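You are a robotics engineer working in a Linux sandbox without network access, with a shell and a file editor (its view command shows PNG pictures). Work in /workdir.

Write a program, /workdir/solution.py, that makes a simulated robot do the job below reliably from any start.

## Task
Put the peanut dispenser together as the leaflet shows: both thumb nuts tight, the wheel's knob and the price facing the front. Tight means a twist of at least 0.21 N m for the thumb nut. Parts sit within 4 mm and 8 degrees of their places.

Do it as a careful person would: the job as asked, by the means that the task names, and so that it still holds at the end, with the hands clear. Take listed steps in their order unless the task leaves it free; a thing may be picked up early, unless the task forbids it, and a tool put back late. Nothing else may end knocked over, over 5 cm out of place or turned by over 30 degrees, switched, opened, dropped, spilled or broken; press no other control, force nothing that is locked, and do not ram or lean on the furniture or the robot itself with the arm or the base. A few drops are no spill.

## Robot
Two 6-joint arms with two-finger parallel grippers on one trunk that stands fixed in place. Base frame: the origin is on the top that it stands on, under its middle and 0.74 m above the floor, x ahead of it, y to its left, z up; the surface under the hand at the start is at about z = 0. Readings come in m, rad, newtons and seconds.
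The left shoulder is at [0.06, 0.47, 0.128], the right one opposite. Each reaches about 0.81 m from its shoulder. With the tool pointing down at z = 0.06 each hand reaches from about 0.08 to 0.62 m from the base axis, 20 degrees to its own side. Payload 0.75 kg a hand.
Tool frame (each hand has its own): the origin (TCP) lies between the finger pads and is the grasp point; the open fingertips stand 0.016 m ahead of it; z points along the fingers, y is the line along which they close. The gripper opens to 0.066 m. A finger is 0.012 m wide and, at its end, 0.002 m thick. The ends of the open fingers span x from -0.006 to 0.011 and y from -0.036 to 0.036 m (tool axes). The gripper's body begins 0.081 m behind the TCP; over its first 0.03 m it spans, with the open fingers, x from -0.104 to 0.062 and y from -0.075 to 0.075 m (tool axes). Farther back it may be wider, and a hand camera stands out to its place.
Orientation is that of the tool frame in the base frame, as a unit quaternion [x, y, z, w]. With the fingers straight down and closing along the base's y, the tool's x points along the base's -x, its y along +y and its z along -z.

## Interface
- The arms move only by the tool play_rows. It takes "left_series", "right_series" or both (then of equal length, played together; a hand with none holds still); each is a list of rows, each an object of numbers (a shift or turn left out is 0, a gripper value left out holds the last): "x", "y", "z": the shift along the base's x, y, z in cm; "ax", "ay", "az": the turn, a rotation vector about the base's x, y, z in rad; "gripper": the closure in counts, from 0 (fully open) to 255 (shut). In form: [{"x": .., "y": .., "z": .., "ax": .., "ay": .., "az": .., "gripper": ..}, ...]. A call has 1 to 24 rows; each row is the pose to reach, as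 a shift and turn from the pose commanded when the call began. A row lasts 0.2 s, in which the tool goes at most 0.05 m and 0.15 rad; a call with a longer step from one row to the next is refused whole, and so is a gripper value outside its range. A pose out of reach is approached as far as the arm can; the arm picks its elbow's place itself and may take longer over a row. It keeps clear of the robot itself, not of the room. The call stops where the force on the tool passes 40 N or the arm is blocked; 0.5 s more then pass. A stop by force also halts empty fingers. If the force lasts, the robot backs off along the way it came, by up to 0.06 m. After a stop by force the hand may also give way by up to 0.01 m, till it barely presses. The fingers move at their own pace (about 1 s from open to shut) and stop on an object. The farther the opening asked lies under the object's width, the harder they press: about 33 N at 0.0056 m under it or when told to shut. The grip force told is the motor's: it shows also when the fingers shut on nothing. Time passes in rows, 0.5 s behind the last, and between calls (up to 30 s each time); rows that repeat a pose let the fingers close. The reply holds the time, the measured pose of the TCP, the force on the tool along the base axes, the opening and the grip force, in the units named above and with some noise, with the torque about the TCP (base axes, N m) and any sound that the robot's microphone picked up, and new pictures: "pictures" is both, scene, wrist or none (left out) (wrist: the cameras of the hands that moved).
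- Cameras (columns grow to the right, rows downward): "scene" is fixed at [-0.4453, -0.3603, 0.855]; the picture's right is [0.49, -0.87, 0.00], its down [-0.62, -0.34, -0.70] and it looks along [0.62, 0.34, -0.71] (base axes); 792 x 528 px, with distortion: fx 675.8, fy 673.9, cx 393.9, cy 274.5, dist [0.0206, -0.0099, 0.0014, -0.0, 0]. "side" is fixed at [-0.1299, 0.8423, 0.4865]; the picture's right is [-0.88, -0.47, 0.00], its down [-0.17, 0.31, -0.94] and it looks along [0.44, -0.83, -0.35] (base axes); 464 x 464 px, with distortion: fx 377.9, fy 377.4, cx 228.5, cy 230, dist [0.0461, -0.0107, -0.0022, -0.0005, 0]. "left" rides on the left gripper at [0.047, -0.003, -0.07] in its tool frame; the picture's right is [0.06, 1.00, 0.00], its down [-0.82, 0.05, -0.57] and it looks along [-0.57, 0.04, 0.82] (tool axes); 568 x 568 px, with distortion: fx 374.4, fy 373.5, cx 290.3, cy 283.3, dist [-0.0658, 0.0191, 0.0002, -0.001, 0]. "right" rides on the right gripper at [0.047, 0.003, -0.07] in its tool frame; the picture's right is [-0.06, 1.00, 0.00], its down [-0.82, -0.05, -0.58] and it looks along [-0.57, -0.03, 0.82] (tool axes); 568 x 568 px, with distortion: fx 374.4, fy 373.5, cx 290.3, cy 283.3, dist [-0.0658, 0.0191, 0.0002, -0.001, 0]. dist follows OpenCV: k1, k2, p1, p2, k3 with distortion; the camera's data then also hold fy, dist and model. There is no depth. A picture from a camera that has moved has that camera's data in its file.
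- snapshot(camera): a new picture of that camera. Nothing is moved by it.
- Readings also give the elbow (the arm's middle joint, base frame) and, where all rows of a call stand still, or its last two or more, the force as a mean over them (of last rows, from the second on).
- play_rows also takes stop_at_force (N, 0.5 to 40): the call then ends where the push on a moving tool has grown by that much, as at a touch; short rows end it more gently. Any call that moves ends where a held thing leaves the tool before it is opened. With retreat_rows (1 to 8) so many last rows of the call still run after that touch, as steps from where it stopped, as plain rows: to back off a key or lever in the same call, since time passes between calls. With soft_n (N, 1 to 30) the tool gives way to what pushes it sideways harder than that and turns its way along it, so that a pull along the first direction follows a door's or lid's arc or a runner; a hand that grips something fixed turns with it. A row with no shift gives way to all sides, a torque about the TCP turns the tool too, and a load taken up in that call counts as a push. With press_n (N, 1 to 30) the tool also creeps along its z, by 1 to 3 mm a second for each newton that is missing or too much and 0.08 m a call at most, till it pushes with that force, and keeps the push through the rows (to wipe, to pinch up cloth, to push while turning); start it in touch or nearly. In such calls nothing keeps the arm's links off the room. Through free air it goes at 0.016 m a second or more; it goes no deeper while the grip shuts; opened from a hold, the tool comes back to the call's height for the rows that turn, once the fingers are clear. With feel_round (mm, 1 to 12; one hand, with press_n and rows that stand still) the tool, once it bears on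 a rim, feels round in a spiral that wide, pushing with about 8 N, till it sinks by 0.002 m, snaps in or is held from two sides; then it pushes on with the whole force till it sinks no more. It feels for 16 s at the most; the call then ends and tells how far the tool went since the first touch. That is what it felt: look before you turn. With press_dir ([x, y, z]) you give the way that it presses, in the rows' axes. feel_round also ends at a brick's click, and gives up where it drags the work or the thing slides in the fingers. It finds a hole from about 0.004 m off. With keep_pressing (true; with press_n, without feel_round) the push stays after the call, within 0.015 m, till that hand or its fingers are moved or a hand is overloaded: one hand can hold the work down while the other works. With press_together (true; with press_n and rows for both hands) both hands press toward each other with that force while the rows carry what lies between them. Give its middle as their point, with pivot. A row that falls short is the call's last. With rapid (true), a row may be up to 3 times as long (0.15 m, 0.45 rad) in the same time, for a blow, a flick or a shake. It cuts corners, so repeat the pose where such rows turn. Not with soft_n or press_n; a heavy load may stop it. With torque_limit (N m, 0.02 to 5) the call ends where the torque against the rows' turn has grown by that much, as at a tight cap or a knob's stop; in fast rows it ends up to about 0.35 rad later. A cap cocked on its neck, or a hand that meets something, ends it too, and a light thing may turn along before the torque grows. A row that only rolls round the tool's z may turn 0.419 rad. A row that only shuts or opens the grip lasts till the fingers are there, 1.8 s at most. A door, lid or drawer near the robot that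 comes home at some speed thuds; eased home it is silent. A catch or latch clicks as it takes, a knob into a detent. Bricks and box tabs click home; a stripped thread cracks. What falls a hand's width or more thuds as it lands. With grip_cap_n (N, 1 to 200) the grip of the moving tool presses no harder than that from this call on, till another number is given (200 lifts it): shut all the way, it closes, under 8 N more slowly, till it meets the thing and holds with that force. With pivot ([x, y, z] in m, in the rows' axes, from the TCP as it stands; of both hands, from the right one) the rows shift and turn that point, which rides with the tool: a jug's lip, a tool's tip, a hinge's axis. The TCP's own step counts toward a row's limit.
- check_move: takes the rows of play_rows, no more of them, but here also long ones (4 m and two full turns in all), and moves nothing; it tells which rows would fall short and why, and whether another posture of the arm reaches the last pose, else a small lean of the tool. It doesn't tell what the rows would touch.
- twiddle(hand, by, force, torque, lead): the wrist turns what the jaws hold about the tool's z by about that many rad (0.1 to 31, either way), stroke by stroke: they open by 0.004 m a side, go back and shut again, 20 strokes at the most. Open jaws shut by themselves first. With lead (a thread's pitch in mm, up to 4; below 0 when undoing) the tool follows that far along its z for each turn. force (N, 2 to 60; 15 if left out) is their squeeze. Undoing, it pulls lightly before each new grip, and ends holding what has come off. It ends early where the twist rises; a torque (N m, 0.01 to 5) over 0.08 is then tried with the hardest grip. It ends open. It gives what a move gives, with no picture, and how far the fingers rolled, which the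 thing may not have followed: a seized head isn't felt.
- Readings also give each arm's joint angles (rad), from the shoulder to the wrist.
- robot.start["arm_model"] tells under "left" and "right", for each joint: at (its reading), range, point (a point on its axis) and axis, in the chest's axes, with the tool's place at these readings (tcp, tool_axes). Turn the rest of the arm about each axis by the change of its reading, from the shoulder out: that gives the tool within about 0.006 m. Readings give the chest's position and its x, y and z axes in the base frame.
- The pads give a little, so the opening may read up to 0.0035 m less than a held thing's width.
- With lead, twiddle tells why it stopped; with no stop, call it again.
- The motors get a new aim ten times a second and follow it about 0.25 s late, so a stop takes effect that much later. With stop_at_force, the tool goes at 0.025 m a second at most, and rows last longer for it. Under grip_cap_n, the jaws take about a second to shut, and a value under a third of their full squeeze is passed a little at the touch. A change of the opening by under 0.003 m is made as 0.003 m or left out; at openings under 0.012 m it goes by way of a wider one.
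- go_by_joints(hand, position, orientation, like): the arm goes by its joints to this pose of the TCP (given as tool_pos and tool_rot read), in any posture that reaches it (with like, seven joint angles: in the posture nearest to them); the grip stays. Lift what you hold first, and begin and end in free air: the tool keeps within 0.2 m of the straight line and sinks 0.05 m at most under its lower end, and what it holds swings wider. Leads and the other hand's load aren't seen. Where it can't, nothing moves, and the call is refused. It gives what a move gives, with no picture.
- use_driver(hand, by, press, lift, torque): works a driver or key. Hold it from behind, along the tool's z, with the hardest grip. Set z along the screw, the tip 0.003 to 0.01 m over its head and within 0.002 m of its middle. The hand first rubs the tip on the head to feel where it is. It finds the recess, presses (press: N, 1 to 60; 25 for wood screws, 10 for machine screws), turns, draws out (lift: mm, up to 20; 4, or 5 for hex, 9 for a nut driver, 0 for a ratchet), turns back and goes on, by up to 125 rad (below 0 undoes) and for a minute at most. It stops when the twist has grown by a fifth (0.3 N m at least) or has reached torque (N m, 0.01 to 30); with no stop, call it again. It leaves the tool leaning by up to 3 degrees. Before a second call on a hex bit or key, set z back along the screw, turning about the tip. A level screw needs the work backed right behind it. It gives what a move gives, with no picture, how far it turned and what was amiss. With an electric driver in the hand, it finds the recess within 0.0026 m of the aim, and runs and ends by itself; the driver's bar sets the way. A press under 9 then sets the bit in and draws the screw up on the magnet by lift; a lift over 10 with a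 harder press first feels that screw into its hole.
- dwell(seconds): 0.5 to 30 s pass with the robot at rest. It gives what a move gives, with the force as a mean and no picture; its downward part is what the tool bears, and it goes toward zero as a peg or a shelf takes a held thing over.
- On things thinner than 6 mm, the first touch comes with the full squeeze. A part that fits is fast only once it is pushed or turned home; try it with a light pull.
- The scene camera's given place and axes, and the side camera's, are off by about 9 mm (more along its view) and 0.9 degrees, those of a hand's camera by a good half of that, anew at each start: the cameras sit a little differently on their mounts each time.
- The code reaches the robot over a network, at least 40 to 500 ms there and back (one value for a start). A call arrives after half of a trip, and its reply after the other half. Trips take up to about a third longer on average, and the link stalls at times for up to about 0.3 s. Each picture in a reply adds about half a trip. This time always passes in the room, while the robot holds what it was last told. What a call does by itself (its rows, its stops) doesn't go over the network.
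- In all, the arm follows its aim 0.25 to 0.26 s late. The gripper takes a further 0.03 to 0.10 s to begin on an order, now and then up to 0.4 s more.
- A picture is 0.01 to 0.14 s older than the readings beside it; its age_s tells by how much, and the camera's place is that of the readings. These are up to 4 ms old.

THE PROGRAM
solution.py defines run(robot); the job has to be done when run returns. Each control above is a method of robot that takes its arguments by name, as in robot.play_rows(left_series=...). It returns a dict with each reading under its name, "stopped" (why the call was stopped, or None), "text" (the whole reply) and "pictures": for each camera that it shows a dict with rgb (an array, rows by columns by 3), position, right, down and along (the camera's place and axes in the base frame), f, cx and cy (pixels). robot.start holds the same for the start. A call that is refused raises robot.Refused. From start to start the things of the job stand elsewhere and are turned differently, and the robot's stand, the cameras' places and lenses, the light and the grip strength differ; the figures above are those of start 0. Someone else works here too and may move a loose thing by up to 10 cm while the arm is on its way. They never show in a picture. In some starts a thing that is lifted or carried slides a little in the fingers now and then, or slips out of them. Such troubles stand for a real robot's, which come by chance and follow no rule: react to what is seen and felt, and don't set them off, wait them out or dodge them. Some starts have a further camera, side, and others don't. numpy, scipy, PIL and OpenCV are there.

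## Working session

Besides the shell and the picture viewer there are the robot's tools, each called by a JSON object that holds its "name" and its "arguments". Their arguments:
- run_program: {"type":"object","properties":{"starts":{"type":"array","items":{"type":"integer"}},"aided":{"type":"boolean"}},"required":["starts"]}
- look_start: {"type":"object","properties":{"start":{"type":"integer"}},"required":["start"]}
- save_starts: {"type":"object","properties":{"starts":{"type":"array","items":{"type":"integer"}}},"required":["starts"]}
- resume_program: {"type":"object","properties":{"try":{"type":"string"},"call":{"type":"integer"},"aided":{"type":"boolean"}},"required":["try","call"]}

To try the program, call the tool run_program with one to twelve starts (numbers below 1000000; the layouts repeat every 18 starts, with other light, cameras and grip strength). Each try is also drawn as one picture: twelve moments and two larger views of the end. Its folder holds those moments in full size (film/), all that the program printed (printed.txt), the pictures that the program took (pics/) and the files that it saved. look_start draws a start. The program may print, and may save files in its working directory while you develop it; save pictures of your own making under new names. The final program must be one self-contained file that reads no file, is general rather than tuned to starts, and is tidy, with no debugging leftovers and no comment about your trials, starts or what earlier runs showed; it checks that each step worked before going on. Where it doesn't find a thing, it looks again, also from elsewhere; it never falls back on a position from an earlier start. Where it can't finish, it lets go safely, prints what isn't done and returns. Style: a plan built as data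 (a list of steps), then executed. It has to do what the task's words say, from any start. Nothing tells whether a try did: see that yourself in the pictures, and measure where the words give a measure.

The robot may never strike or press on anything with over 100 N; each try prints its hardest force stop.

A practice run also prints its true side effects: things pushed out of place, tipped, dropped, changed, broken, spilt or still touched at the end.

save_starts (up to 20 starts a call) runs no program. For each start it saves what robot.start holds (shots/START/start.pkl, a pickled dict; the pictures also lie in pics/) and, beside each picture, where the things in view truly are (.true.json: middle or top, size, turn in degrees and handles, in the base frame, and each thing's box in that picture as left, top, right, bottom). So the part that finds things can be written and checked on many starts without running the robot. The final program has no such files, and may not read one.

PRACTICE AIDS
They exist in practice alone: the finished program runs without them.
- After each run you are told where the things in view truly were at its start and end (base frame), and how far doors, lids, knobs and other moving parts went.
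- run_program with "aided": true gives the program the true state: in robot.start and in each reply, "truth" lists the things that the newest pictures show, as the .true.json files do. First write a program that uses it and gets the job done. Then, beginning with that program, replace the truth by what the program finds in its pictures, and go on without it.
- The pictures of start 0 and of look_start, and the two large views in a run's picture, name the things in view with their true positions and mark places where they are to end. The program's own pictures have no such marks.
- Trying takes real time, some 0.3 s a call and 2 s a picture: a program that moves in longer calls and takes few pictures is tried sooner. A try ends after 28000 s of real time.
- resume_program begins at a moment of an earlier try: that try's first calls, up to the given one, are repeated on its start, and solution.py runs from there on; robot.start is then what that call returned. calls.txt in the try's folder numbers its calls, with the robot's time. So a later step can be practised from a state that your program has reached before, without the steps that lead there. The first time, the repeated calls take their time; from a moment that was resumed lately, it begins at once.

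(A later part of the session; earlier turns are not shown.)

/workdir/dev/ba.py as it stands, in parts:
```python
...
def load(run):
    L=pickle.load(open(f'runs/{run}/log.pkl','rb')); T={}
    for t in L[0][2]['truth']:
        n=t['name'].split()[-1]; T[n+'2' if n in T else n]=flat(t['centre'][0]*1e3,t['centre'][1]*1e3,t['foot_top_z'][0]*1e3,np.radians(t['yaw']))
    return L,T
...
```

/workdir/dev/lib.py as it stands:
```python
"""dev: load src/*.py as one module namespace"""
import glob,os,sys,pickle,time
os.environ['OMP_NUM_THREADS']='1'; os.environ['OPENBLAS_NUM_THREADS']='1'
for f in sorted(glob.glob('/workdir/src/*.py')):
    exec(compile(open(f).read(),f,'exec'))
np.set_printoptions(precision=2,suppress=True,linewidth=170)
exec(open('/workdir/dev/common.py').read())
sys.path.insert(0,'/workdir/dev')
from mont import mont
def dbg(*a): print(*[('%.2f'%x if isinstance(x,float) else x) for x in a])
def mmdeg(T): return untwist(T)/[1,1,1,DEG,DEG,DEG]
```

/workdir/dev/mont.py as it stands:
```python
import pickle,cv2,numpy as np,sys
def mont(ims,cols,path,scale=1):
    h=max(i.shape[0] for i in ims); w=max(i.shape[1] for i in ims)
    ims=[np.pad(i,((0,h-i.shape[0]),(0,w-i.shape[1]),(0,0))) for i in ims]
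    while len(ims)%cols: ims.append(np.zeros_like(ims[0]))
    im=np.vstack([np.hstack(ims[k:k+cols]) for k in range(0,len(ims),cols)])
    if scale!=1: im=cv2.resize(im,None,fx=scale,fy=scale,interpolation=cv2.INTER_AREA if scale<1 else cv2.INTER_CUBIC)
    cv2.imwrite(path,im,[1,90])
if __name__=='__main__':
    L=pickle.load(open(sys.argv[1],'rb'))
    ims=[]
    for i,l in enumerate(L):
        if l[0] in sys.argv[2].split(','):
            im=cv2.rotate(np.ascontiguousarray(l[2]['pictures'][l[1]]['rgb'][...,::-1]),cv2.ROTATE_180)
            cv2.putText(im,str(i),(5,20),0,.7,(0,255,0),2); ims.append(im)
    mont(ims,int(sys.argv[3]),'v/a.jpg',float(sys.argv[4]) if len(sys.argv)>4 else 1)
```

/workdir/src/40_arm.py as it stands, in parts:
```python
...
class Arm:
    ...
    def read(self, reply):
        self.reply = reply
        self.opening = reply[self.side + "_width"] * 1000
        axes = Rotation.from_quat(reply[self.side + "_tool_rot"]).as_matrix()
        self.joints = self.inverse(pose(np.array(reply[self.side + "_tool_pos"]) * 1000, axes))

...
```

View /workdir/start0/pics/000_scene.png

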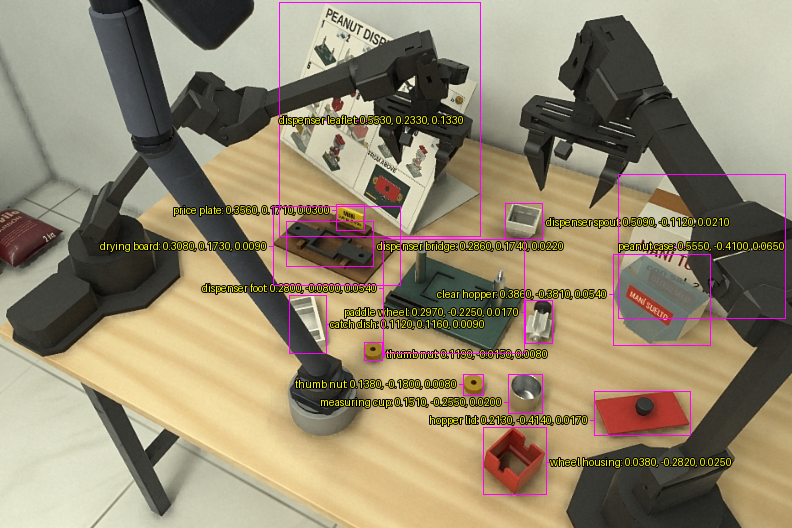

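```bash
cd /workdir && grep -v candidate runs/007_start2/dbg.txt | cut -c1-220 | sed -n 1,140p
```

```text
[23 36s] foot view left 0.67 811 [-0.07 -0.04  0.17 -0.05  0.02  0.  ]
[23 36s] foot view left 0.70 758 [ 3.4  -5.18 -0.79 -0.23 -0.14 -0.11]
[23 36s] foot view left 0.75 470 [-1.75 -0.71  0.81 -0.11  0.28  0.12]
[23 36s] foot view right 0.81 729 [ 0.01  0.01 -0.01  0.01 -0.01 -0.  ]
[23 36s] foot view right 0.79 734 [-0.29 -0.24 -1.1  -0.04 -0.26  0.02]
[23 36s] foot view right 0.78 601 [ 0.4  -1.39 -2.09 -0.23 -0.3   0.  ]
[23 36s] foot view right 0.88 485 [ 0.35 -1.2  -0.54 -0.45 -0.14 -0.02]
[23 36s] foot view right 0.78 544 [-2.08  1.76  3.23 -0.11  0.28 -0.24]
[23 36s] found leaflet 0.58 [599.54 153.36 -86.71]
[25 44s] foot view right 0.73 743 [ 2.05 -1.14  1.02 -0.67 -0.53 -0.11]
[27 49s] foot view right 0.81 719 [-0.67 -0.27 -0.02 -0.24  0.02 -0.1 ]
[29 53s] foot view right 0.83 763 [ 0.38 -0.96  1.17 -0.58  0.57 -0.13]
[31 58s] foot view right 0.80 734 [-0.43  0.9   0.06 -0.26  0.47 -0.14]
[34 66s] foot view right 0.84 684 [-0.79 -0.35  1.25 -0.37  0.13  0.14]
[38 76s] foot view left 0.70 726 [ 0.24 -3.    0.79 -0.49 -0.07  0.17]
[40 80s] foot view left 0.70 743 [-0.3   1.28  0.8   0.14 -0.01 -0.06]
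[42 82s] foot view left 0.70 798 [ 0.31  0.74  0.17  0.29 -0.07 -0.  ]
[45 89s] foot view left 0.77 761 [ 0.44 -0.1   0.39 -0.11  0.03 -0.01]
[48 97s] foot view left 0.72 750 [ 0.09  0.31  0.2   0.02 -0.03  0.03]
[48 97s] foot [287.49 -78.84] -89.95 errors [-0.2  -0.04 -0.32  0.67 -1.07 -0.67  0.06  0.49  1.03  0.64  1.13 -0.11 -0.12  0.38  0.28 -0.12 -0.43  0.11  0.06  1.14 -1.39  0.05 -0.38  0.28 -0.84 -0.22  0.05  0.13
 -0.02 -0.56  0.95  0.11  0.3  -0.19  0.08]
[48 97s] found board 0.69 [236.9  199.57 -86.15]
[48 97s] found bridge 0.66 [214.53 198.49  94.02]
[48 97s] found plate 0.88 [284.35 202.13  93.69]
[48 97s] found case 0.67 [ 563.42 -408.96   85.09]
[48 97s] found leaflet 0.57 [599.83 152.73 -86.64]
[48 97s] found lid 0.86 [ 218.67 -526.01   74.09]
[48 97s] found housing 0.67 [ 164.77 -348.18   20.18]
[48 97s] found dish 0.79 [381.43 137.59  62.24]
[48 97s] found spout 0.78 [ 503.45 -168.49   72.17]
[48 97s] found hopper 0.66 [ 348.92 -404.06  112.76]
[48 97s] found wheel 0.64 [ 281.15 -266.93 -104.34]
[48 97s] found cup 0.63 [ 187.88 -225.51   24.81]
[48 97s] found nut 0.70 [185.76 -92.    -0.78]
[48 97s] found nut 0.63 [104.96  -6.72   0.58]
[48 97s] plate {-1: [], 1: [np.float64(0.5583333333333333), np.float64(0.47540983606557374), np.float64(0.6083333333333333)]}
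[48 97s] CHECKPOINT 0 call 48 real 101s cpu 22s
[48 97s] STEP dish left tilt 10.00 0.73
[51 117s] take dish 0.67 [-0.18  0.33  0.8  -0.19  0.26  0.11]
[51 117s]       settle [ -0.1   -1.96 -37.48] [   8.66   30.69   90.13  -41.97 -153.92   44.68] [  2.1   -7.23   0.6  -14.22  -6.27  18.7 ] [ 5.41 18.79 15.   11.94 15.    2.7 ]
[52 119s]       settle [ 1.6  -0.64  5.42] [  1.38 -13.09   2.33  -0.79  -5.31  -2.19] [  2.9  -15.13   3.05 -14.69 -11.58  16.51] [ 5.94 13.52 15.   12.26 15.    2.7 ]
[53 120s]       settle [-4.63  4.34 -4.03] [-0.9  -4.36 21.3   3.45 -2.75 -0.5 ] [  2.27 -16.44  13.54 -14.69 -11.58  16.51] [ 5.53 14.4   8.01 12.26 15.    2.7 ]
[54 122s]       settle [ 0.74 -0.48 -0.08] [-1.48  0.83 -1.59  4.34 -2.73 -4.95] [  2.27 -15.24  11.65 -14.69 -11.58  16.51] [ 5.53 13.59  6.75 12.26 15.    2.7 ]
[55 123s]       settle [ 2.41  1.12 -8.61] [  4.89  17.21   3.12  -1.12 -18.71   6.68] [  5.54 -13.75   7.88 -14.69  -8.53  16.51] [ 3.35 14.59  4.23 12.26 12.96  2.7 ]
[56 124s]       settle [ 0.16 -0.28  0.61] [-0.4  -0.56 -1.43  0.72  0.92  3.63] [  5.01 -14.16   7.08 -14.69  -7.98  16.51] [ 2.99 14.31  3.7  12.26 12.6   2.7 ]
[57 126s] gripped 57.20 32.50 [ 0.28 -0.27 -0.57  0.05 -0.01  0.27]
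[62 135s] in hand [ 0.72  0.12 -1.31 -0.12 -0.15  0.03] [0.03 0.03 0.06 0.18 0.09 0.04]
[62 135s] group 0.82 264 [ 0.6   0.43  1.52 -0.12  0.14  0.09] [0.11 0.03 0.05]
[62 135s] aim dish 0.50 756 0.82
[62 135s]       settle [  0.6   -2.3  -20.54] [   1.49   -6.51   84.3    -7.98 -103.02    5.87] [  3.99 -25.59  30.   -16.4  -30.     8.34] [ 3.68  5.82  1.5  11.12  1.5   8.36]
[63 137s]       settle [-0.18 -2.44  2.71] [  1.8   -5.87   4.15 -10.92 -11.95   8.98] [  3.36 -29.24  30.   -16.4  -30.     8.34] [ 4.1   8.25  3.16 11.12  6.28  8.36]
[64 138s]       settle [ 2.58 -1.56  3.27] [ -1.53  -6.44   2.21  12.21 -11.55  -8.86] [  2.42 -30.    30.    -9.08 -30.     3.02] [ 3.46 10.86  4.1   6.23 10.9   4.81]
[65 139s]       settle [ 0.29 -2.63  3.36] [ -1.9   -7.3    4.31   1.21 -13.56   2.98] [  1.24 -30.    30.    -8.36 -30.     4.81] [ 4.24 13.81  5.89  6.72 15.    3.62]
[66 140s]       settle [ 0.69 -1.    2.84] [ 1.84 -3.88 -1.15 -4.2  -2.32  5.72] [  2.57 -30.    29.44  -8.36 -30.     4.81] [ 3.36 15.39  5.52  6.72 15.    3.62]
[67 141s]       settle [-0.15  0.3   1.47] [ 1.53 -3.94  2.87 -4.25  0.02  5.48] [  2.57 -30.    29.73  -8.36 -30.     4.81] [ 3.36 16.54  5.32  6.72 15.    3.62]
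[68 141s] in hand [ 0.02 -0.01 -0.06  0.13 -0.14  0.04] [0.03 0.03 0.06 0.18 0.09 0.04]
[68 141s] group 0.85 255 [ 0.5   0.44  0.51 -0.22  0.15  0.07] [0.11 0.04 0.06]
[68 141s] aim dish 0.53 757 0.85
[68 141s]       settle [-0.15  0.37 -2.13] [  3.39  -1.92  11.48  -9.73 -10.66   8.9 ] [  2.57 -30.    29.73  -8.36 -30.     4.81] [ 3.36 16.54  5.32  6.72 15.    3.62]
[69 142s]       settle [-1.03  0.67 -1.15] [-2.03 -2.05  7.31  2.82 -3.19  0.38] [  1.32 -30.    30.    -6.66 -30.     5.04] [ 2.53 17.39  8.31  5.59 15.    3.77]
[70 143s]       settle [-0.49  0.47 -0.03] [-2.29 -2.12  3.65  5.56 -0.8  -0.76] [  0.52 -30.    30.    -6.66 -30.     5.04] [ 3.06 17.59  8.53  5.59 15.    3.77]
[71 144s]       settle [-0.28  0.47 -0.23] [-2.02 -1.5   3.15  5.69 -0.87 -1.94] [  0.44 -30.    30.    -6.66 -30.     5.04] [ 3.12 18.02  9.58  5.59 15.    3.77]
[72 145s]       settle [ 0.12 -0.08 -0.4 ] [-1.34 -0.81  2.8   4.27 -3.82 -2.2 ] [  0.44 -30.    30.    -6.66 -30.     5.04] [ 3.12 18.16 10.46  5.59 15.    3.77]
[73 146s]       lower 3.75 [-0.71  2.44 -1.02] [-5.7, 12.6, 2.7] [  0.44 -30.    30.    -6.66 -30.     5.04]
[74 147s]       lower 3.75 [-0.06  1.48 -1.28] [6.8, -14.1, -1.9] [  0.69 -30.    30.    -6.66 -30.     5.04]
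[75 148s]       lower 3.75 [ 0.13  0.63 -1.25] [9.0, -18.6, -0.1] [  1.35 -29.66  30.    -6.66 -30.     5.04]
[75 148s] blocked
[75 148s]       settle [0.13 0.63 4.5 ] [-0.86 -7.83 -0.4   4.65  6.42 -4.15] [  0.44 -30.    30.    -6.66 -30.     5.04] [ 3.12 18.16 10.46  5.59 15.    3.77]
[76 149s]       settle [ 0.21 -0.57  2.3 ] [-1.51 -0.08 -7.67  4.38  6.01 -0.43] [  0.44 -30.    29.63  -6.66 -30.     5.04] [ 3.12 19.55 10.22  5.59 15.    3.77]
[77 150s]       settle [-0.53  2.19 -2.23] [-0.84  0.1   5.87  4.82  3.   -1.8 ] [  0.44 -30.    30.    -6.66 -30.     5.04] [ 3.12 20.78  5.22  5.59 15.    3.77]
[78 151s]       settle [-0.94  1.79 -0.73] [-1.79 -0.    1.02  5.09  7.82 -3.33] [  0.32 -30.    30.    -6.66 -30.     5.04] [ 3.04 21.42  7.01  5.59 15.    3.77]
[79 152s]       settle [-0.2   0.79 -0.35] [-1.4  -0.81  2.07  4.97  1.32 -2.55] [  0.32 -30.    30.    -6.66 -30.     5.04] [ 3.04 23.4  11.26  5.59 15.    3.77]
[80 153s]       settle [-0.3  -0.06 -0.62] [-1.75  0.41  1.07  3.68 -1.44 -2.48] [  0.32 -30.    30.    -6.66 -30.     5.04] [ 3.04 23.52 12.37  5.59 15.    3.77]
[81 153s] in hand [-0.02 -0.01  0.02 -0.19  0.24 -0.03] [0.03 0.03 0.06 0.18 0.09 0.04]
[81 153s] group 0.85 255 [ 0.37  0.65  0.44 -0.25  0.23  0.09] [0.11 0.04 0.06]
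[81 153s] aim dish 0.51 756 0.85
[81 153s]       settle [-0.06  0.08 -3.18] [-3.19  6.49 -2.63  9.18 -0.04 -5.19] [  0.32 -30.    30.    -6.66 -30.     5.04] [ 3.04 23.52 12.37  5.59 15.    3.77]
[82 155s]       settle [-2.35  2.19  1.95] [-0.15 -8.54  8.98 -5.08  7.28 -5.48] [  0.22 -30.    30.    -9.71 -30.     5.04] [ 3.11 20.08  8.74  3.56 15.    3.77]
[83 156s]       settle [-0.84  0.95  1.08] [ 1.71 -1.41 -1.24 -6.38  7.88 -6.36] [  0.14 -30.    30.    -9.71 -30.     5.04] [ 3.17 22.24 11.33  3.56 15.    3.77]
[84 157s]       settle [ 0.21 -0.    0.73] [ 2.16  1.54 -5.27 -5.13  5.2  -6.09] [  0.05 -30.    30.    -9.71 -30.     5.04] [ 3.22 23.35 12.54  3.56 15.    3.77]
[85 158s]       lower 3.75 [-0.64  0.46 -1.02] [-10.2, 20.2, 5.8] [  0.53 -30.    30.    -9.71 -30.     5.04]
[86 159s]       lower 3.75 [-0.64  0.31 -0.89] [2.1, -4.3, 13.2] [  0.34 -30.    30.    -9.71 -30.     5.04]
[87 160s]       lower 0.50 [-0.5   0.61 -4.16] [-10.8, 24.3, 9.1] [  0.13 -30.    30.    -9.71 -30.     5.04]
[88 161s]       lower 0.50 [-0.42  0.56 -4.04] [9.2, -18.1, 1.5] [  0.08 -26.24  30.    -9.71 -30.     5.04]
[89 162s]       lower 0.50 [-0.5   0.4  -4.11] [-6.8, 16.2, 9.4] [  0.01 -23.59  30.    -9.71 -30.     5.04]
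[89 162s] blocked
[89 162s]       settle [-0.5   0.4   4.89] [  4.02  -2.91 -10.71 -12.46  17.13  -2.17] [  0.05 -30.    30.    -9.71 -30.     5.04] [ 3.22 23.35 12.54  3.56 15.    3.77]
[90 164s]       settle [ 3.   -2.62 -1.14] [  1.31  -8.18  21.83   3.21 -38.58  -1.16] [  0.82 -30.    30.    -7.78 -30.     5.04] [ 3.73 24.    3.75  2.27  1.5   3.77]
[91 165s]       settle [ 1.67 -0.26 -3.19] [  0.55   3.26   4.66   4.97 -11.51  -5.32] [  1.79 -28.06  30.    -7.78 -30.     5.04] [ 4.38 22.71  5.71  2.27  6.1   3.77]
[92 166s]       settle [ 0.47 -2.19  5.41] [-2.25 -6.01 -5.66  4.11 -0.85 -3.81] [  1.46 -30.    26.77  -7.78 -30.     5.04] [ 4.16 20.31  3.56  2.27  6.44  3.77]
[93 167s]       settle [-0.03  0.64 -0.89] [ -1.48  -6.67  15.74   5.18 -12.86  -7.26] [  1.41 -30.    30.    -7.78 -30.     5.04] [ 4.19 22.8   1.5   2.27  6.44  3.77]
[94 168s]       settle [-0.1   0.92 -3.56] [-0.63  0.17 11.21  3.11 -9.38 -6.09] [  1.41 -29.89  30.    -7.78 -30.     5.04] [ 4.19 22.73  6.09  2.27 10.2   3.77]
[95 169s]       settle [ 0.3   0.08 -1.34] [-0.17  0.81  2.89  1.93 -4.21 -6.05] [  1.41 -29.89  30.    -7.78 -30.     5.04] [ 4.19 22.73  7.34  2.27 11.88  3.77]
[96 169s] in hand [ 0.02  0.02 -0.05  0.2  -0.51  0.01] [0.03 0.03 0.06 0.18 0.09 0.04]
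[96 169s] group 0.84 253 [ 0.47  0.37  0.38 -0.18  0.26  0.04] [0.11 0.04 0.06]
[96 169s] aim dish 0.53 759 0.84
[96 169s]       settle [-0.02 -0.11 -3.92] [  1.37  -4.48  22.78  -4.76 -25.27  -0.37] [  1.41 -29.89  30.    -7.78 -30.     5.04] [ 4.19 22.73  7.34  2.27 11.88  3.77]
[97 170s]       settle [ 0.57  0.68 -3.48] [  2.68  -2.25  16.5   -4.12 -16.7    0.18] [  2.01 -30.    30.    -7.78 -30.     5.04] [ 3.8  23.69 13.94  2.27 15.    3.77]
[98 172s]       settle [ 0.54 -0.48 -0.1 ] [ 1.99  2.74 -4.52 -4.24  1.07 -2.15] [  2.32 -28.44  27.31  -7.78 -29.36   5.04] [ 4.01 22.64 12.15  2.27 14.57  3.77]
[99 173s]       settle [-1.5   0.34  1.98] [-0.31 -5.07  3.08 -4.76  3.1  -1.62] [  1.22 -30.    29.85  -7.78 -29.36   5.04] [ 3.28 20.34 10.46  2.27 14.57  3.77]
[100 174s]       settle [ 0.75 -0.4   1.48] [ 3.2  -5.79  7.27 -6.82 -8.84  4.51] [  2.12 -30.    30.    -7.78 -29.36   5.04] [ 2.68 23.36 14.67  2.27 14.57  3.77]
[101 175s]       settle [ 1.06 -0.8   1.07] [ 3.33 -2.91  3.15 -6.64 -7.58  3.05] [  2.66 -30.    30.    -7.78 -30.     5.04] [ 3.04 24.   15.    2.27 15.    3.77]
[102 176s]       settle [-1.28  3.07  1.75] [  2.25 -15.49  23.42  -5.82  -4.77  -0.81] [  2.63 -30.    30.    -7.78 -30.     5.04] [ 3.03 19.31  8.81  2.27 15.    3.77]
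[103 177s]       settle [-0.35  0.69  1.62] [ 1.35 -7.86  9.96 -3.98 -4.45  3.29] [  2.24 -30.    30.    -7.78 -30.     5.04] [ 2.76 21.53 10.8   2.27 15.    3.77]
[104 178s]       settle [-0.45  0.59  1.42] [ 1.11 -7.46  9.86 -3.96 -4.78  3.08] [  2.24 -30.    30.    -7.78 -30.     5.04] [ 2.76 23.64 12.9   2.27 15.    3.77]
[105 179s]       settle [-0.48  0.17  0.12] [ 1.47 -5.19 10.11 -6.04 -7.87  4.15] [  2.29 -30.    30.    -7.78 -30.     5.04] [ 2.72 24.   14.97  2.27 15.    3.77]
[106 180s]       settle [ 0.02  0.17 -0.18] [ 2.28 -3.83  8.54 -6.13 -7.59  4.95] [  2.4  -29.94  30.    -7.78 -30.     5.04] [ 2.65 23.96 15.    2.27 15.    3.77]
[107 182s]       lower 3.75 [-0.23  4.05 -0.93] [-4.5, 9.5, 3.8] [  2.4  -30.    30.    -7.78 -30.     5.04]
[108 182s]       lower 0.50 [ 0.02  2.38 -4.21] [8.4, -17.6, -0.4] [  2.62 -29.02  30.    -7.78 -30.     5.04]
[109 184s]       lower 0.50 [ 0.32  1.09 -2.16] [-6.5, 12.3, 10.1] [  3.91 -27.52  30.    -7.78 -30.     5.04]
[110 185s]       lower 0.50 [ 0.32  1.09 -2.16] [-1.1, 1.0, 12.6] [  4.66 -26.21  30.    -7.78 -30.     5.04]
[110 185s] blocked
[110 185s]       settle [0.32 1.09 6.84] [  1.6  -14.05   4.09  -0.73   6.    -3.83] [  2.4  -29.94  30.    -7.78 -30.     5.04] [ 2.65 23.96 15.    2.27 15.    3.77]
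[111 186s]       settle [ 0.37 -1.34  3.15] [ 0.65 -0.08 -9.74 -2.76  5.3  -1.47] [  2.58 -30.    28.01  -7.78 -30.     5.04] [ 2.77 24.   13.67  2.27 15.    3.77]
[112 187s]       settle [-1.73  3.11 -4.96] [ 0.56 -1.07 17.23 -2.7  -3.38  1.56] [  2.58 -30.    30.    -7.78 -30.     5.04] [ 2.77 24.    4.52  2.27 15.    3.77]
[113 188s]       settle [-2.53  3.15 -6.18] [-1.22  0.36 18.25 -0.99 -3.63 -3.25] [  2.58 -30.    30.    -7.78 -30.     5.04] [ 2.77 24.   10.44  2.27 15.    3.77]
[114 189s]       settle [-2.31  0.47  2.25] [-1.95 -4.95  1.54 -3.19  6.85 -3.74] [  1.21 -30.    28.7   -7.78 -30.     5.04] [ 3.69 22.75  9.57  2.27 15.    3.77]
[115 190s]       settle [ 1.34  1.39 -0.96] [ 4.46  1.19  0.7  -3.98  2.08  0.5 ] [  3.17 -30.    30.    -7.78 -30.     5.04] [ 2.38 23.76 12.75  2.27 15.    3.77]
[116 192s]       settle [-0.5  -0.22 -0.55] [ 0.41  4.52 -6.94 -3.52  6.11 -1.23] [  2.54 -30.    27.17  -7.78 -30.     5.04] [ 1.97 23.76 10.87  2.27 15.    3.77]
[117 192s] in hand [-0.12  0.01 -0.21  0.29  2.48  0.04] [0.03 0.03 0.06 0.18 0.09 0.04]
[117 192s] group 0.86 248 [ 0.64  0.24  0.7  -0.22  0.26 -0.02] [0.15 0.04 0.06]
[117 192s] aim dish 0.50 754 0.86
[117 192s]       settle [-0.66 -0.13 -2.96] [ -4.64  54.72 -99.66  12.03  89.79 -13.22] [  2.54 -30.    27.17  -7.78 -30.     5.04] [ 1.97 23.76 10.87  2.27 15.    3.77]
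[118 194s]       settle [-0.29 -4.86  3.05] [ -2.4   -7.58   6.58  -4.35 -23.77   1.92] [  1.07 -30.    30.   -11.37 -30.     6.19] [ 2.95 20.69  8.17  1.5   5.49  3.  ]
[119 195s]       settle [ 0.62 -3.28  2.4 ] [ -0.08  -7.92   9.03  -3.82 -21.38   1.33] [  0.07 -30.    30.   -11.37 -30.     6.19] [ 3.62 23.92 11.82  1.5  14.04  3.  ]
[120 196s]       settle [ 0.77 -2.62  1.95] [  1.19  -5.78   6.18  -5.29 -16.66   5.39] [ -0.07 -30.    30.   -11.37 -30.     6.19] [ 3.71 24.   14.32  1.5  15.    3.  ]
[121 197s]       settle [ 0.85 -1.54  1.6 ] [  1.9   -5.51   6.45  -4.74 -12.71   5.89] [ -0.09 -30.    30.   -11.37 -30.     6.19] [ 3.72 24.   15.    1.5  15.    3.  ]
[122 198s]       settle [ 1.36 -1.34  1.3 ] [  2.84  -5.14   6.74  -4.82 -13.29   6.89] [ -0.09 -30.    30.   -11.37 -30.     6.19] [ 3.72 24.   15.    1.5  15.    3.  ]
[123 199s]       settle [ 1.09 -0.92  1.  ] [  1.98  -7.29  11.73  -2.78 -15.66   3.14] [  0.03 -30.    30.   -11.37 -30.     6.19] [ 3.8 24.  15.   1.5 15.   3. ]
[124 200s]       settle [ 0.89 -1.02  0.7 ] [  1.59  -7.08  12.33  -2.77 -16.51   2.82] [  0.35 -30.    30.   -11.37 -30.     6.19] [ 4.02 24.   15.    1.5  15.    3.  ]
[125 200s]       settle [-0.17 -1.62  1.08] [  0.44  -5.12   7.32  -5.21 -12.32   1.7 ] [ -0.01 -30.    30.   -11.37 -30.     6.19] [ 3.78 24.   15.    1.5  15.    3.  ]
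[126 202s]       settle [ 0.95 -1.21  0.98] [  2.49  -4.42   6.31  -5.35 -11.84   3.73] [  0.34 -30.    30.   -11.37 -30.     6.19] [ 3.54 24.   15.    1.5  15.    3.  ]
[127 202s]       settle [ 1.35 -0.76  0.65] [ 3.   -2.38  3.23 -4.11 -8.22  3.87] [  0.97 -30.    30.   -11.37 -30.     6.19] [ 3.96 24.   15.    1.5  15.    3.  ]
[128 204s]       settle [ 0.34 -1.27  0.46] [ 1.04 -2.09  3.35 -3.97 -8.79  1.94] [  0.68 -30.    30.   -11.37 -30.     6.19] [ 3.77 24.   15.    1.5  15.    3.  ]
[129 204s]       settle [ 0.53 -1.17  0.25] [ 1.47 -1.86  3.58 -4.12 -9.09  5.25] [  0.68 -30.    30.   -11.37 -30.     6.19] [ 3.76 24.   15.    1.5  15.    3.  ]
[130 205s]       settle [ 0.84 -1.07 -0.04] [ 1.98 -1.6   4.08 -4.06 -9.94  2.99] [  0.68 -30.    30.   -11.37 -30.     6.19] [ 3.76 24.   15.    1.5  15.    3.  ]
[132 208s]       lower 3.75 [-1.33  4.42 -0.78] [-9.5, 17.7, 3.5] [  1.27 -30.    30.   -11.37 -30.     6.19]
[133 209s]       lower 0.50 [-0.53  0.77 -4.64] [9.4, -21.2, 0.9] [  1.81 -25.44  30.   -11.37 -30.     6.19]
[134 210s]       lower 0.50 [-0.43  0.68 -1.79] [-1.9, 7.5, 10.5] [  2.24 -25.49  30.   -11.37 -30.     6.19]
[135 211s]       lower 0.50 [-0.48  0.62 -1.74] [-0.8, 3.4, 11.8] [  2.24 -27.46  30.   -11.37 -30.     6.19]
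```

```bash
cd /workdir && cat > /tmp/x.py <<'E'
exec(open('/workdir/dev/lib.py').read())
log,notes=pickle.load(open('runs/007_start2/log.pkl','rb'))
for n,name,kw,rep in log[60:63]: print(n,name,{k:(v if not k.endswith('series') else len(v)) for k,v in kw.items()}); print(rep['text']); print(rep.keys())
E
python /tmp/x.py; cat shots/2/pics/000_scene.true.json | python -c "
import json,sys
d=json.load(sys.stdin)
for t in d['things']: print({k:v for k,v in t.items() if k not in('box',)})
" | cut -c1-330
```

```text
60 play_rows {'left_series': 14}
time_s: 132.7
left_tool_pos: [0.291, -0.0598, 0.2313]
left_tool_rot: [-0.683, 0.704, -0.162, -0.104]
left_contact_force: [-5.7, 11.1, -6.1]
left_ft_torque: [0.11, 0.15, -0.08]
left_width: 0.0572
left_grip_force: 33.3
left_joint angles: [1.127, 0.569, 0.0, 0.775, 0.093, 1.419, 2.672]
left_elbow: [0.151, 0.2791, 0.3489]
right_tool_pos: [0.2721, -0.4704, 0.3177]
right_tool_rot: [-0.002, 0.999, -0.001, 0.049]
right_contact_force: [0.4, 0.0, 0.1]
right_ft_torque: [0.0, 0.0, 0.0]
right_width: 0.0659
right_grip_force: 0.0
right_joint angles: [0.0, -0.499, 0.0, 1.742, 0.0, 1.801, -0.005]
right_elbow: [-0.0311, -0.47, 0.4201]
left joints allow a turn about the tool's z of: [5.585, -0.349]
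chest position: [-0.0002, -0.0001, 0.1278]
chest axes: [[1.0, 0.0, 0.0], [0.0, 1.0, 0.0], [0.0, 0.0, 1.0]]
dict_keys(['stopped', 'text', 'time_s', 'left_tool_pos', 'left_tool_rot', 'left_contact_force', 'left_ft_torque', 'left_width', 'left_grip_force', 'left_joint angles', 'left_elbow', 'right_tool_pos', 'right_tool_rot', 'right_contact_force', 'right_ft_torque', 'right_width', 'right_grip_force', 'right_joint angles', 'right_elbow', "left joints allow a turn about the tool's z of", 'chest position', 'chest axes', 'pictures'])
61 play_rows {'left_series': 9}
time_s: 135.2
left_tool_pos: [0.294, -0.0659, 0.063]
left_tool_rot: [-0.701, 0.711, -0.03, -0.058]
left_contact_force: [0.5, -2.7, 3.8]
left_ft_torque: [0.24, 0.02, -0.06]
left_width: 0.0572
left_grip_force: 33.0
left_joint angles: [1.129, 0.86, 0.0, 0.77, 0.091, 1.417, 2.674]
left_elbow: [0.1741, 0.2291, 0.279]
right_tool_pos: [0.2721, -0.4704, 0.3177]
right_tool_rot: [-0.002, 0.999, -0.001, 0.049]
right_contact_force: [-0.2, 0.5, -0.1]
right_ft_torque: [0.05, 0.02, 0.0]
right_width: 0.0659
right_grip_force: 0.1
right_joint angles: [0.0, -0.499, 0.0, 1.742, 0.0, 1.801, -0.005]
right_elbow: [-0.0311, -0.47, 0.4201]
left joints allow a turn about the tool's z of: [5.585, -0.349]
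chest position: [-0.0002, -0.0001, 0.1278]
chest axes: [[1.0, 0.0, 0.0], [0.0, 1.0, 0.0], [0.0, 0.0, 1.0]]
dict_keys(['stopped', 'text', 'time_s', 'left_tool_pos', 'left_tool_rot', 'left_contact_force', 'left_ft_torque', 'left_width', 'left_grip_force', 'left_joint angles', 'left_elbow', 'right_tool_pos', 'right_tool_rot', 'right_contact_force', 'right_ft_torque', 'right_width', 'right_grip_force', 'right_joint angles', 'right_elbow', "left joints allow a turn about the tool's z of", 'chest position', 'chest axes', 'pictures'])
62 snapshot {'camera': 'left'}
taken
dict_keys(['stopped', 'text', 'taken', 'pictures'])
{'name': 'catch dish', 'centre': [0.373, 0.137, 0.009], 'size': [0.1, 0.058, 0.018], 'yaw': 62.0, 'tilt': 0, 'foot_top_z': [0.0, 0.018]}
{'name': 'measuring cup', 'centre': [0.176, -0.228, 0.02], 'size': [0.045, 0.044, 0.04], 'yaw': -8.0, 'tilt': 0, 'foot_top_z': [0.0, 0.04]}
{'name': 'dispenser bridge', 'centre': [0.207, 0.197, 0.022], 'size': [0.17, 0.06, 0.008], 'yaw': -86.0, 'tilt': 0, 'foot_top_z': [0.018, 0.026]}
{'name': 'price plate', 'centre': [0.277, 0.202, 0.03], 'size': [0.06, 0.006, 0.042], 'yaw': -86.0, 'tilt': 0, 'foot_top_z': [0.009, 0.051]}
{'name': 'dispenser spout', 'centre': [0.495, -0.169, 0.021], 'size': [0.056, 0.056, 0.042], 'yaw': -108.0, 'tilt': 0, 'foot_top_z': [0.0, 0.042]}
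{'name': 'wheel housing', 'centre': [0.159, -0.349, 0.025], 'size': [0.056, 0.056, 0.05], 'yaw': -160.0, 'tilt': 0, 'foot_top_z': [0.0, 0.05]}
{'name': 'paddle wheel', 'centre': [0.267, -0.267, 0.017], 'size': [0.038, 0.079, 0.034], 'yaw': -104.0, 'tilt': 0, 'foot_top_z': [0.0, 0.034]}
{'name': 'clear hopper', 'centre': [0.34, -0.401, 0.054], 'size': [0.12, 0.056, 0.108], 'yaw': 112.0, 'tilt': 0, 'foot_top_z': [0.0, 0.108]}
{'name': 'hopper lid', 'centre': [0.213, -0.526, 0.017], 'size': [0.122, 0.058, 0.034], 'yaw': -106.0, 'tilt': 0, 'foot_top_z': [0.0, 0.034]}
{'name': 'thumb nut', 'centre': [0.098, -0.009, 0.008], 'size': [0.03, 0.03, 0.015], 'yaw': -58.0, 'tilt': 0, 'foot_top_z': [0.0, 0.015]}
{'name': 'thumb nut', 'centre': [0.178, -0.093, 0.008], 'size': [0.03, 0.03, 0.015], 'yaw': 2.0, 'tilt': 0, 'foot_top_z': [0.0, 0.015]}
{'name': 'peanut case', 'centre': [0.555, -0.41, 0.065], 'size': [0.2, 0.15, 0.13], 'yaw': -95.0, 'tilt': 0, 'foot_top_z': [0.0, 0.13]}
{'name': 'drying board', 'centre': [0.229, 0.198, 0.009], 'size': [0.2, 0.125, 0.018], 'yaw': -86.0, 'tilt': 0, 'foot_top_z': [0.0, 0.018]}
{'name': 'dispenser leaflet', 'centre': [0.595, 0.152, 0.133], 'size': [0.42, 0.193, 0.265], 'yaw': -87.0, 'tilt': 0, 'foot_top_z': [0.0, 0.265]}
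{'name': 'dispenser foot', 'centre': [0.28, -0.08, 0.054], 'size': [0.2, 0.14, 0.108], 'yaw': -90.0, 'tilt': 0, 'foot_top_z': [0.0, 0.108]}
```

```bash
cd /workdir && cat > /tmp/x.py <<'E'
exec(open('/workdir/dev/lib.py').read())
np.set_printoptions(precision=7)
log,notes=pickle.load(open('runs/007_start2/log.pkl','rb'))
for n,name,kw,rep in log[61:63]:
    for k,v in rep.items():
        if k!='text': print(k,v)
print(log[0][3]['arm_model']['left'])
E
python /tmp/x.py; cat dev/t9.py; cat runs/007_start3/dbg.txt | grep -v candidate | cut -c1-200 | tail -32
```

```text
stopped None
time_s 135.2
left_tool_pos [0.294, -0.0659, 0.063]
left_tool_rot [-0.701, 0.711, -0.03, -0.058]
left_contact_force [0.5, -2.7, 3.8]
left_ft_torque [0.24, 0.02, -0.06]
left_width 0.0572
left_grip_force 33.0
left_joint angles [1.129, 0.86, 0.0, 0.77, 0.091, 1.417, 2.674]
left_elbow [0.1741, 0.2291, 0.279]
right_tool_pos [0.2721, -0.4704, 0.3177]
right_tool_rot [-0.002, 0.999, -0.001, 0.049]
right_contact_force [-0.2, 0.5, -0.1]
right_ft_torque [0.05, 0.02, 0.0]
right_width 0.0659
right_grip_force 0.1
right_joint angles [0.0, -0.499, 0.0, 1.742, 0.0, 1.801, -0.005]
right_elbow [-0.0311, -0.47, 0.4201]
left joints allow a turn about the tool's z of [5.585, -0.349]
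chest position [-0.0002, -0.0001, 0.1278]
chest axes [[1.0, 0.0, 0.0], [0.0, 1.0, 0.0], [0.0, 0.0, 1.0]]
pictures {}
stopped None
taken 
pictures {'left': {'position': array([ 0.2992, -0.1044,  0.1371]), 'right': array([-0.998 , -0.0422,  0.047 ]), 'down': array([-0.015 ,  0.8811,  0.4726]), 'along': array([-0.0613,  0.471 , -0.88  ]), 'f': 374.4, 'cx': 290.3, 'cy': 283.3, 'fy': 373.5, 'dist': array([-0.0658,  0.0191,  0.0002, -0.001 ,  0.    ]), 'model': 'radial', 'age_s': 0.119}}
{'at': [0.00175, -0.06667, 0.0, 1.73206, -0.0007, 1.49034, 0.00017], 'range': [[-3.05433, 3.05433], [-1.81514, 1.22173], [0.0, 0.0], [0.03491, 3.10669], [-3.05433, 3.05433], [-1.8326, 2.19911], [-3.05433, 3.05433]], 'point': [[0.06, 0.47, -0.048], [0.06, 0.47, 0.0], [0.06, 0.47, 0.0], [0.0995, 0.4699, 0.3033], [0.2986, 0.4696, 0.2844], [0.3981, 0.4694, 0.275], [0.3966, 0.4695, 0.1702]], 'axis': [[0.0, 0.0, -1.0], [0.0018, 1.0, 0.0], [0.0, 0.0, 0.0], [0.0018, 1.0, 0.0], [-0.9955, 0.0018, 0.0945], [0.0019, 1.0, 0.0006], [0.0142, -0.0007, 0.9999]], 'slides': [False, False, False, False, False, False, False], 'tcp': [0.3954, 0.4695, 0.0753], 'tool_axes': [[-0.9999, 0.0008, 0.0134], [0.0008, 1.0, 0.0007], [-0.0134, 0.0007, -0.9999]]}
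exec(open('/workdir/dev/lib.py').read())
for d in sys.argv[1:]:
    log,notes=load_run(d)
    class R: pass
    robot=R(); robot.start=log[0][3]; arms={s:Arm(robot,s) for s in('left','right')}
    out=[]
    for n,name,kw,rep in log[1:70]:
        if name=='snapshot':
            a=arms[kw['camera']]; p=Picture(rep['pictures'][a.side],a); e=mmdeg(inv(a.forward(a.joints))@p.stated@inv(a.stated_mount)); out.append(e)
        else:
            for a in arms.values(): a.read(rep)
    print(np.array(out).std(0),abs(np.array(out)).max(0)); print(np.degrees(arms['left'].joints))
    print({k:v for k,v in rep['pictures'].items()} or log[3][3]['pictures'].keys())
print([ (k,v) for k,v in [l for l in log if l[1]=='snapshot'][0][3]['pictures']['left'].items() if k!='rgb'])
[64 118s]       settle [ 1.25  0.16 -0.78] [-0.59  3.1  -0.84 10.54  1.49 -8.26] [ -5.84 -10.85  11.29  23.42 -25.72 -23.57] [ 3.03  9.54  7.4   7.48 14.47  5.48]
[65 119s]       settle [-0.44 -0.64 -0.4 ] [-1.49  3.77 -4.08  0.09  2.92 -8.58] [ -5.84  -8.9   11.29  23.47 -25.72 -28.72] [ 3.03 10.85  7.4   7.51 14.47  8.91]
[66 120s]       settle [-0.14  0.42 -0.31] [ 1.77 -0.16  1.12 -5.6  -0.53  7.51] [ -4.64  -9.6   13.    23.47 -25.72 -24.21] [ 2.23 10.38  6.26  7.51 14.47  5.91]
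[67 121s] gripped 56.80 32.60 [-0.45 -0.17  0.22 -0.13 -0.16  0.09]
[70 125s] Traceback (most recent call last):
  File "solution.py", line 1390, in run
    checkpoint(job,k); job.do(PLAN[k])
                       ~~~~~~^^^^^^^^^
  File "solution.py", line 1282, in do
    self.insert(step, grasp)
    ~~~~~~~~~~~^^^^^^^^^^^^^
  File "solution.py", line 1239, in insert
    self.bench.travel(arm, arm.joints_for(raised(grasp.goal @ inv(arm.load.frame), step.depth + 25)))
    ~~~~~~~~~~~~~~~~~^^^^^^^^^^^^^^^^^^^^^^^^^^^^^^^^^^^^^^^^^^^^^^^^^^^^^^^^^^^^^^^^^^^^^^^^^^^^^^^^
  File "solution.py", line 816, in travel
    self.go(arm, goal)
    ~~~~~~~^^^^^^^^^^^
  File "solution.py", line 822, in go
    arm.play([aim], 0.5 if arm.load else 0.8)
    ~~~~~~~~^^^^^^^^^^^^^^^^^^^^^^^^^^^^^^^^^
  File "solution.py", line 598, in play
    self.read(self.robot.play_rows(**{self.side + "_series": rows}, **options))
              ~~~~~~~~~~~~~~~~~~~~^^^^^^^^^^^^^^^^^^^^^^^^^^^^^^^^^^^^^^^^^^^^
  File "solution.py", line 1352, in g
    rep=f(**kw); s.n+=1; s.log.append((s.n,name,kw,s.strip(rep))); s.t=rep.get('time_s',s.t)
           ~~~~~~~~~~~~^^
Refused: row 1 steps farther than a row can; nothing moved
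```

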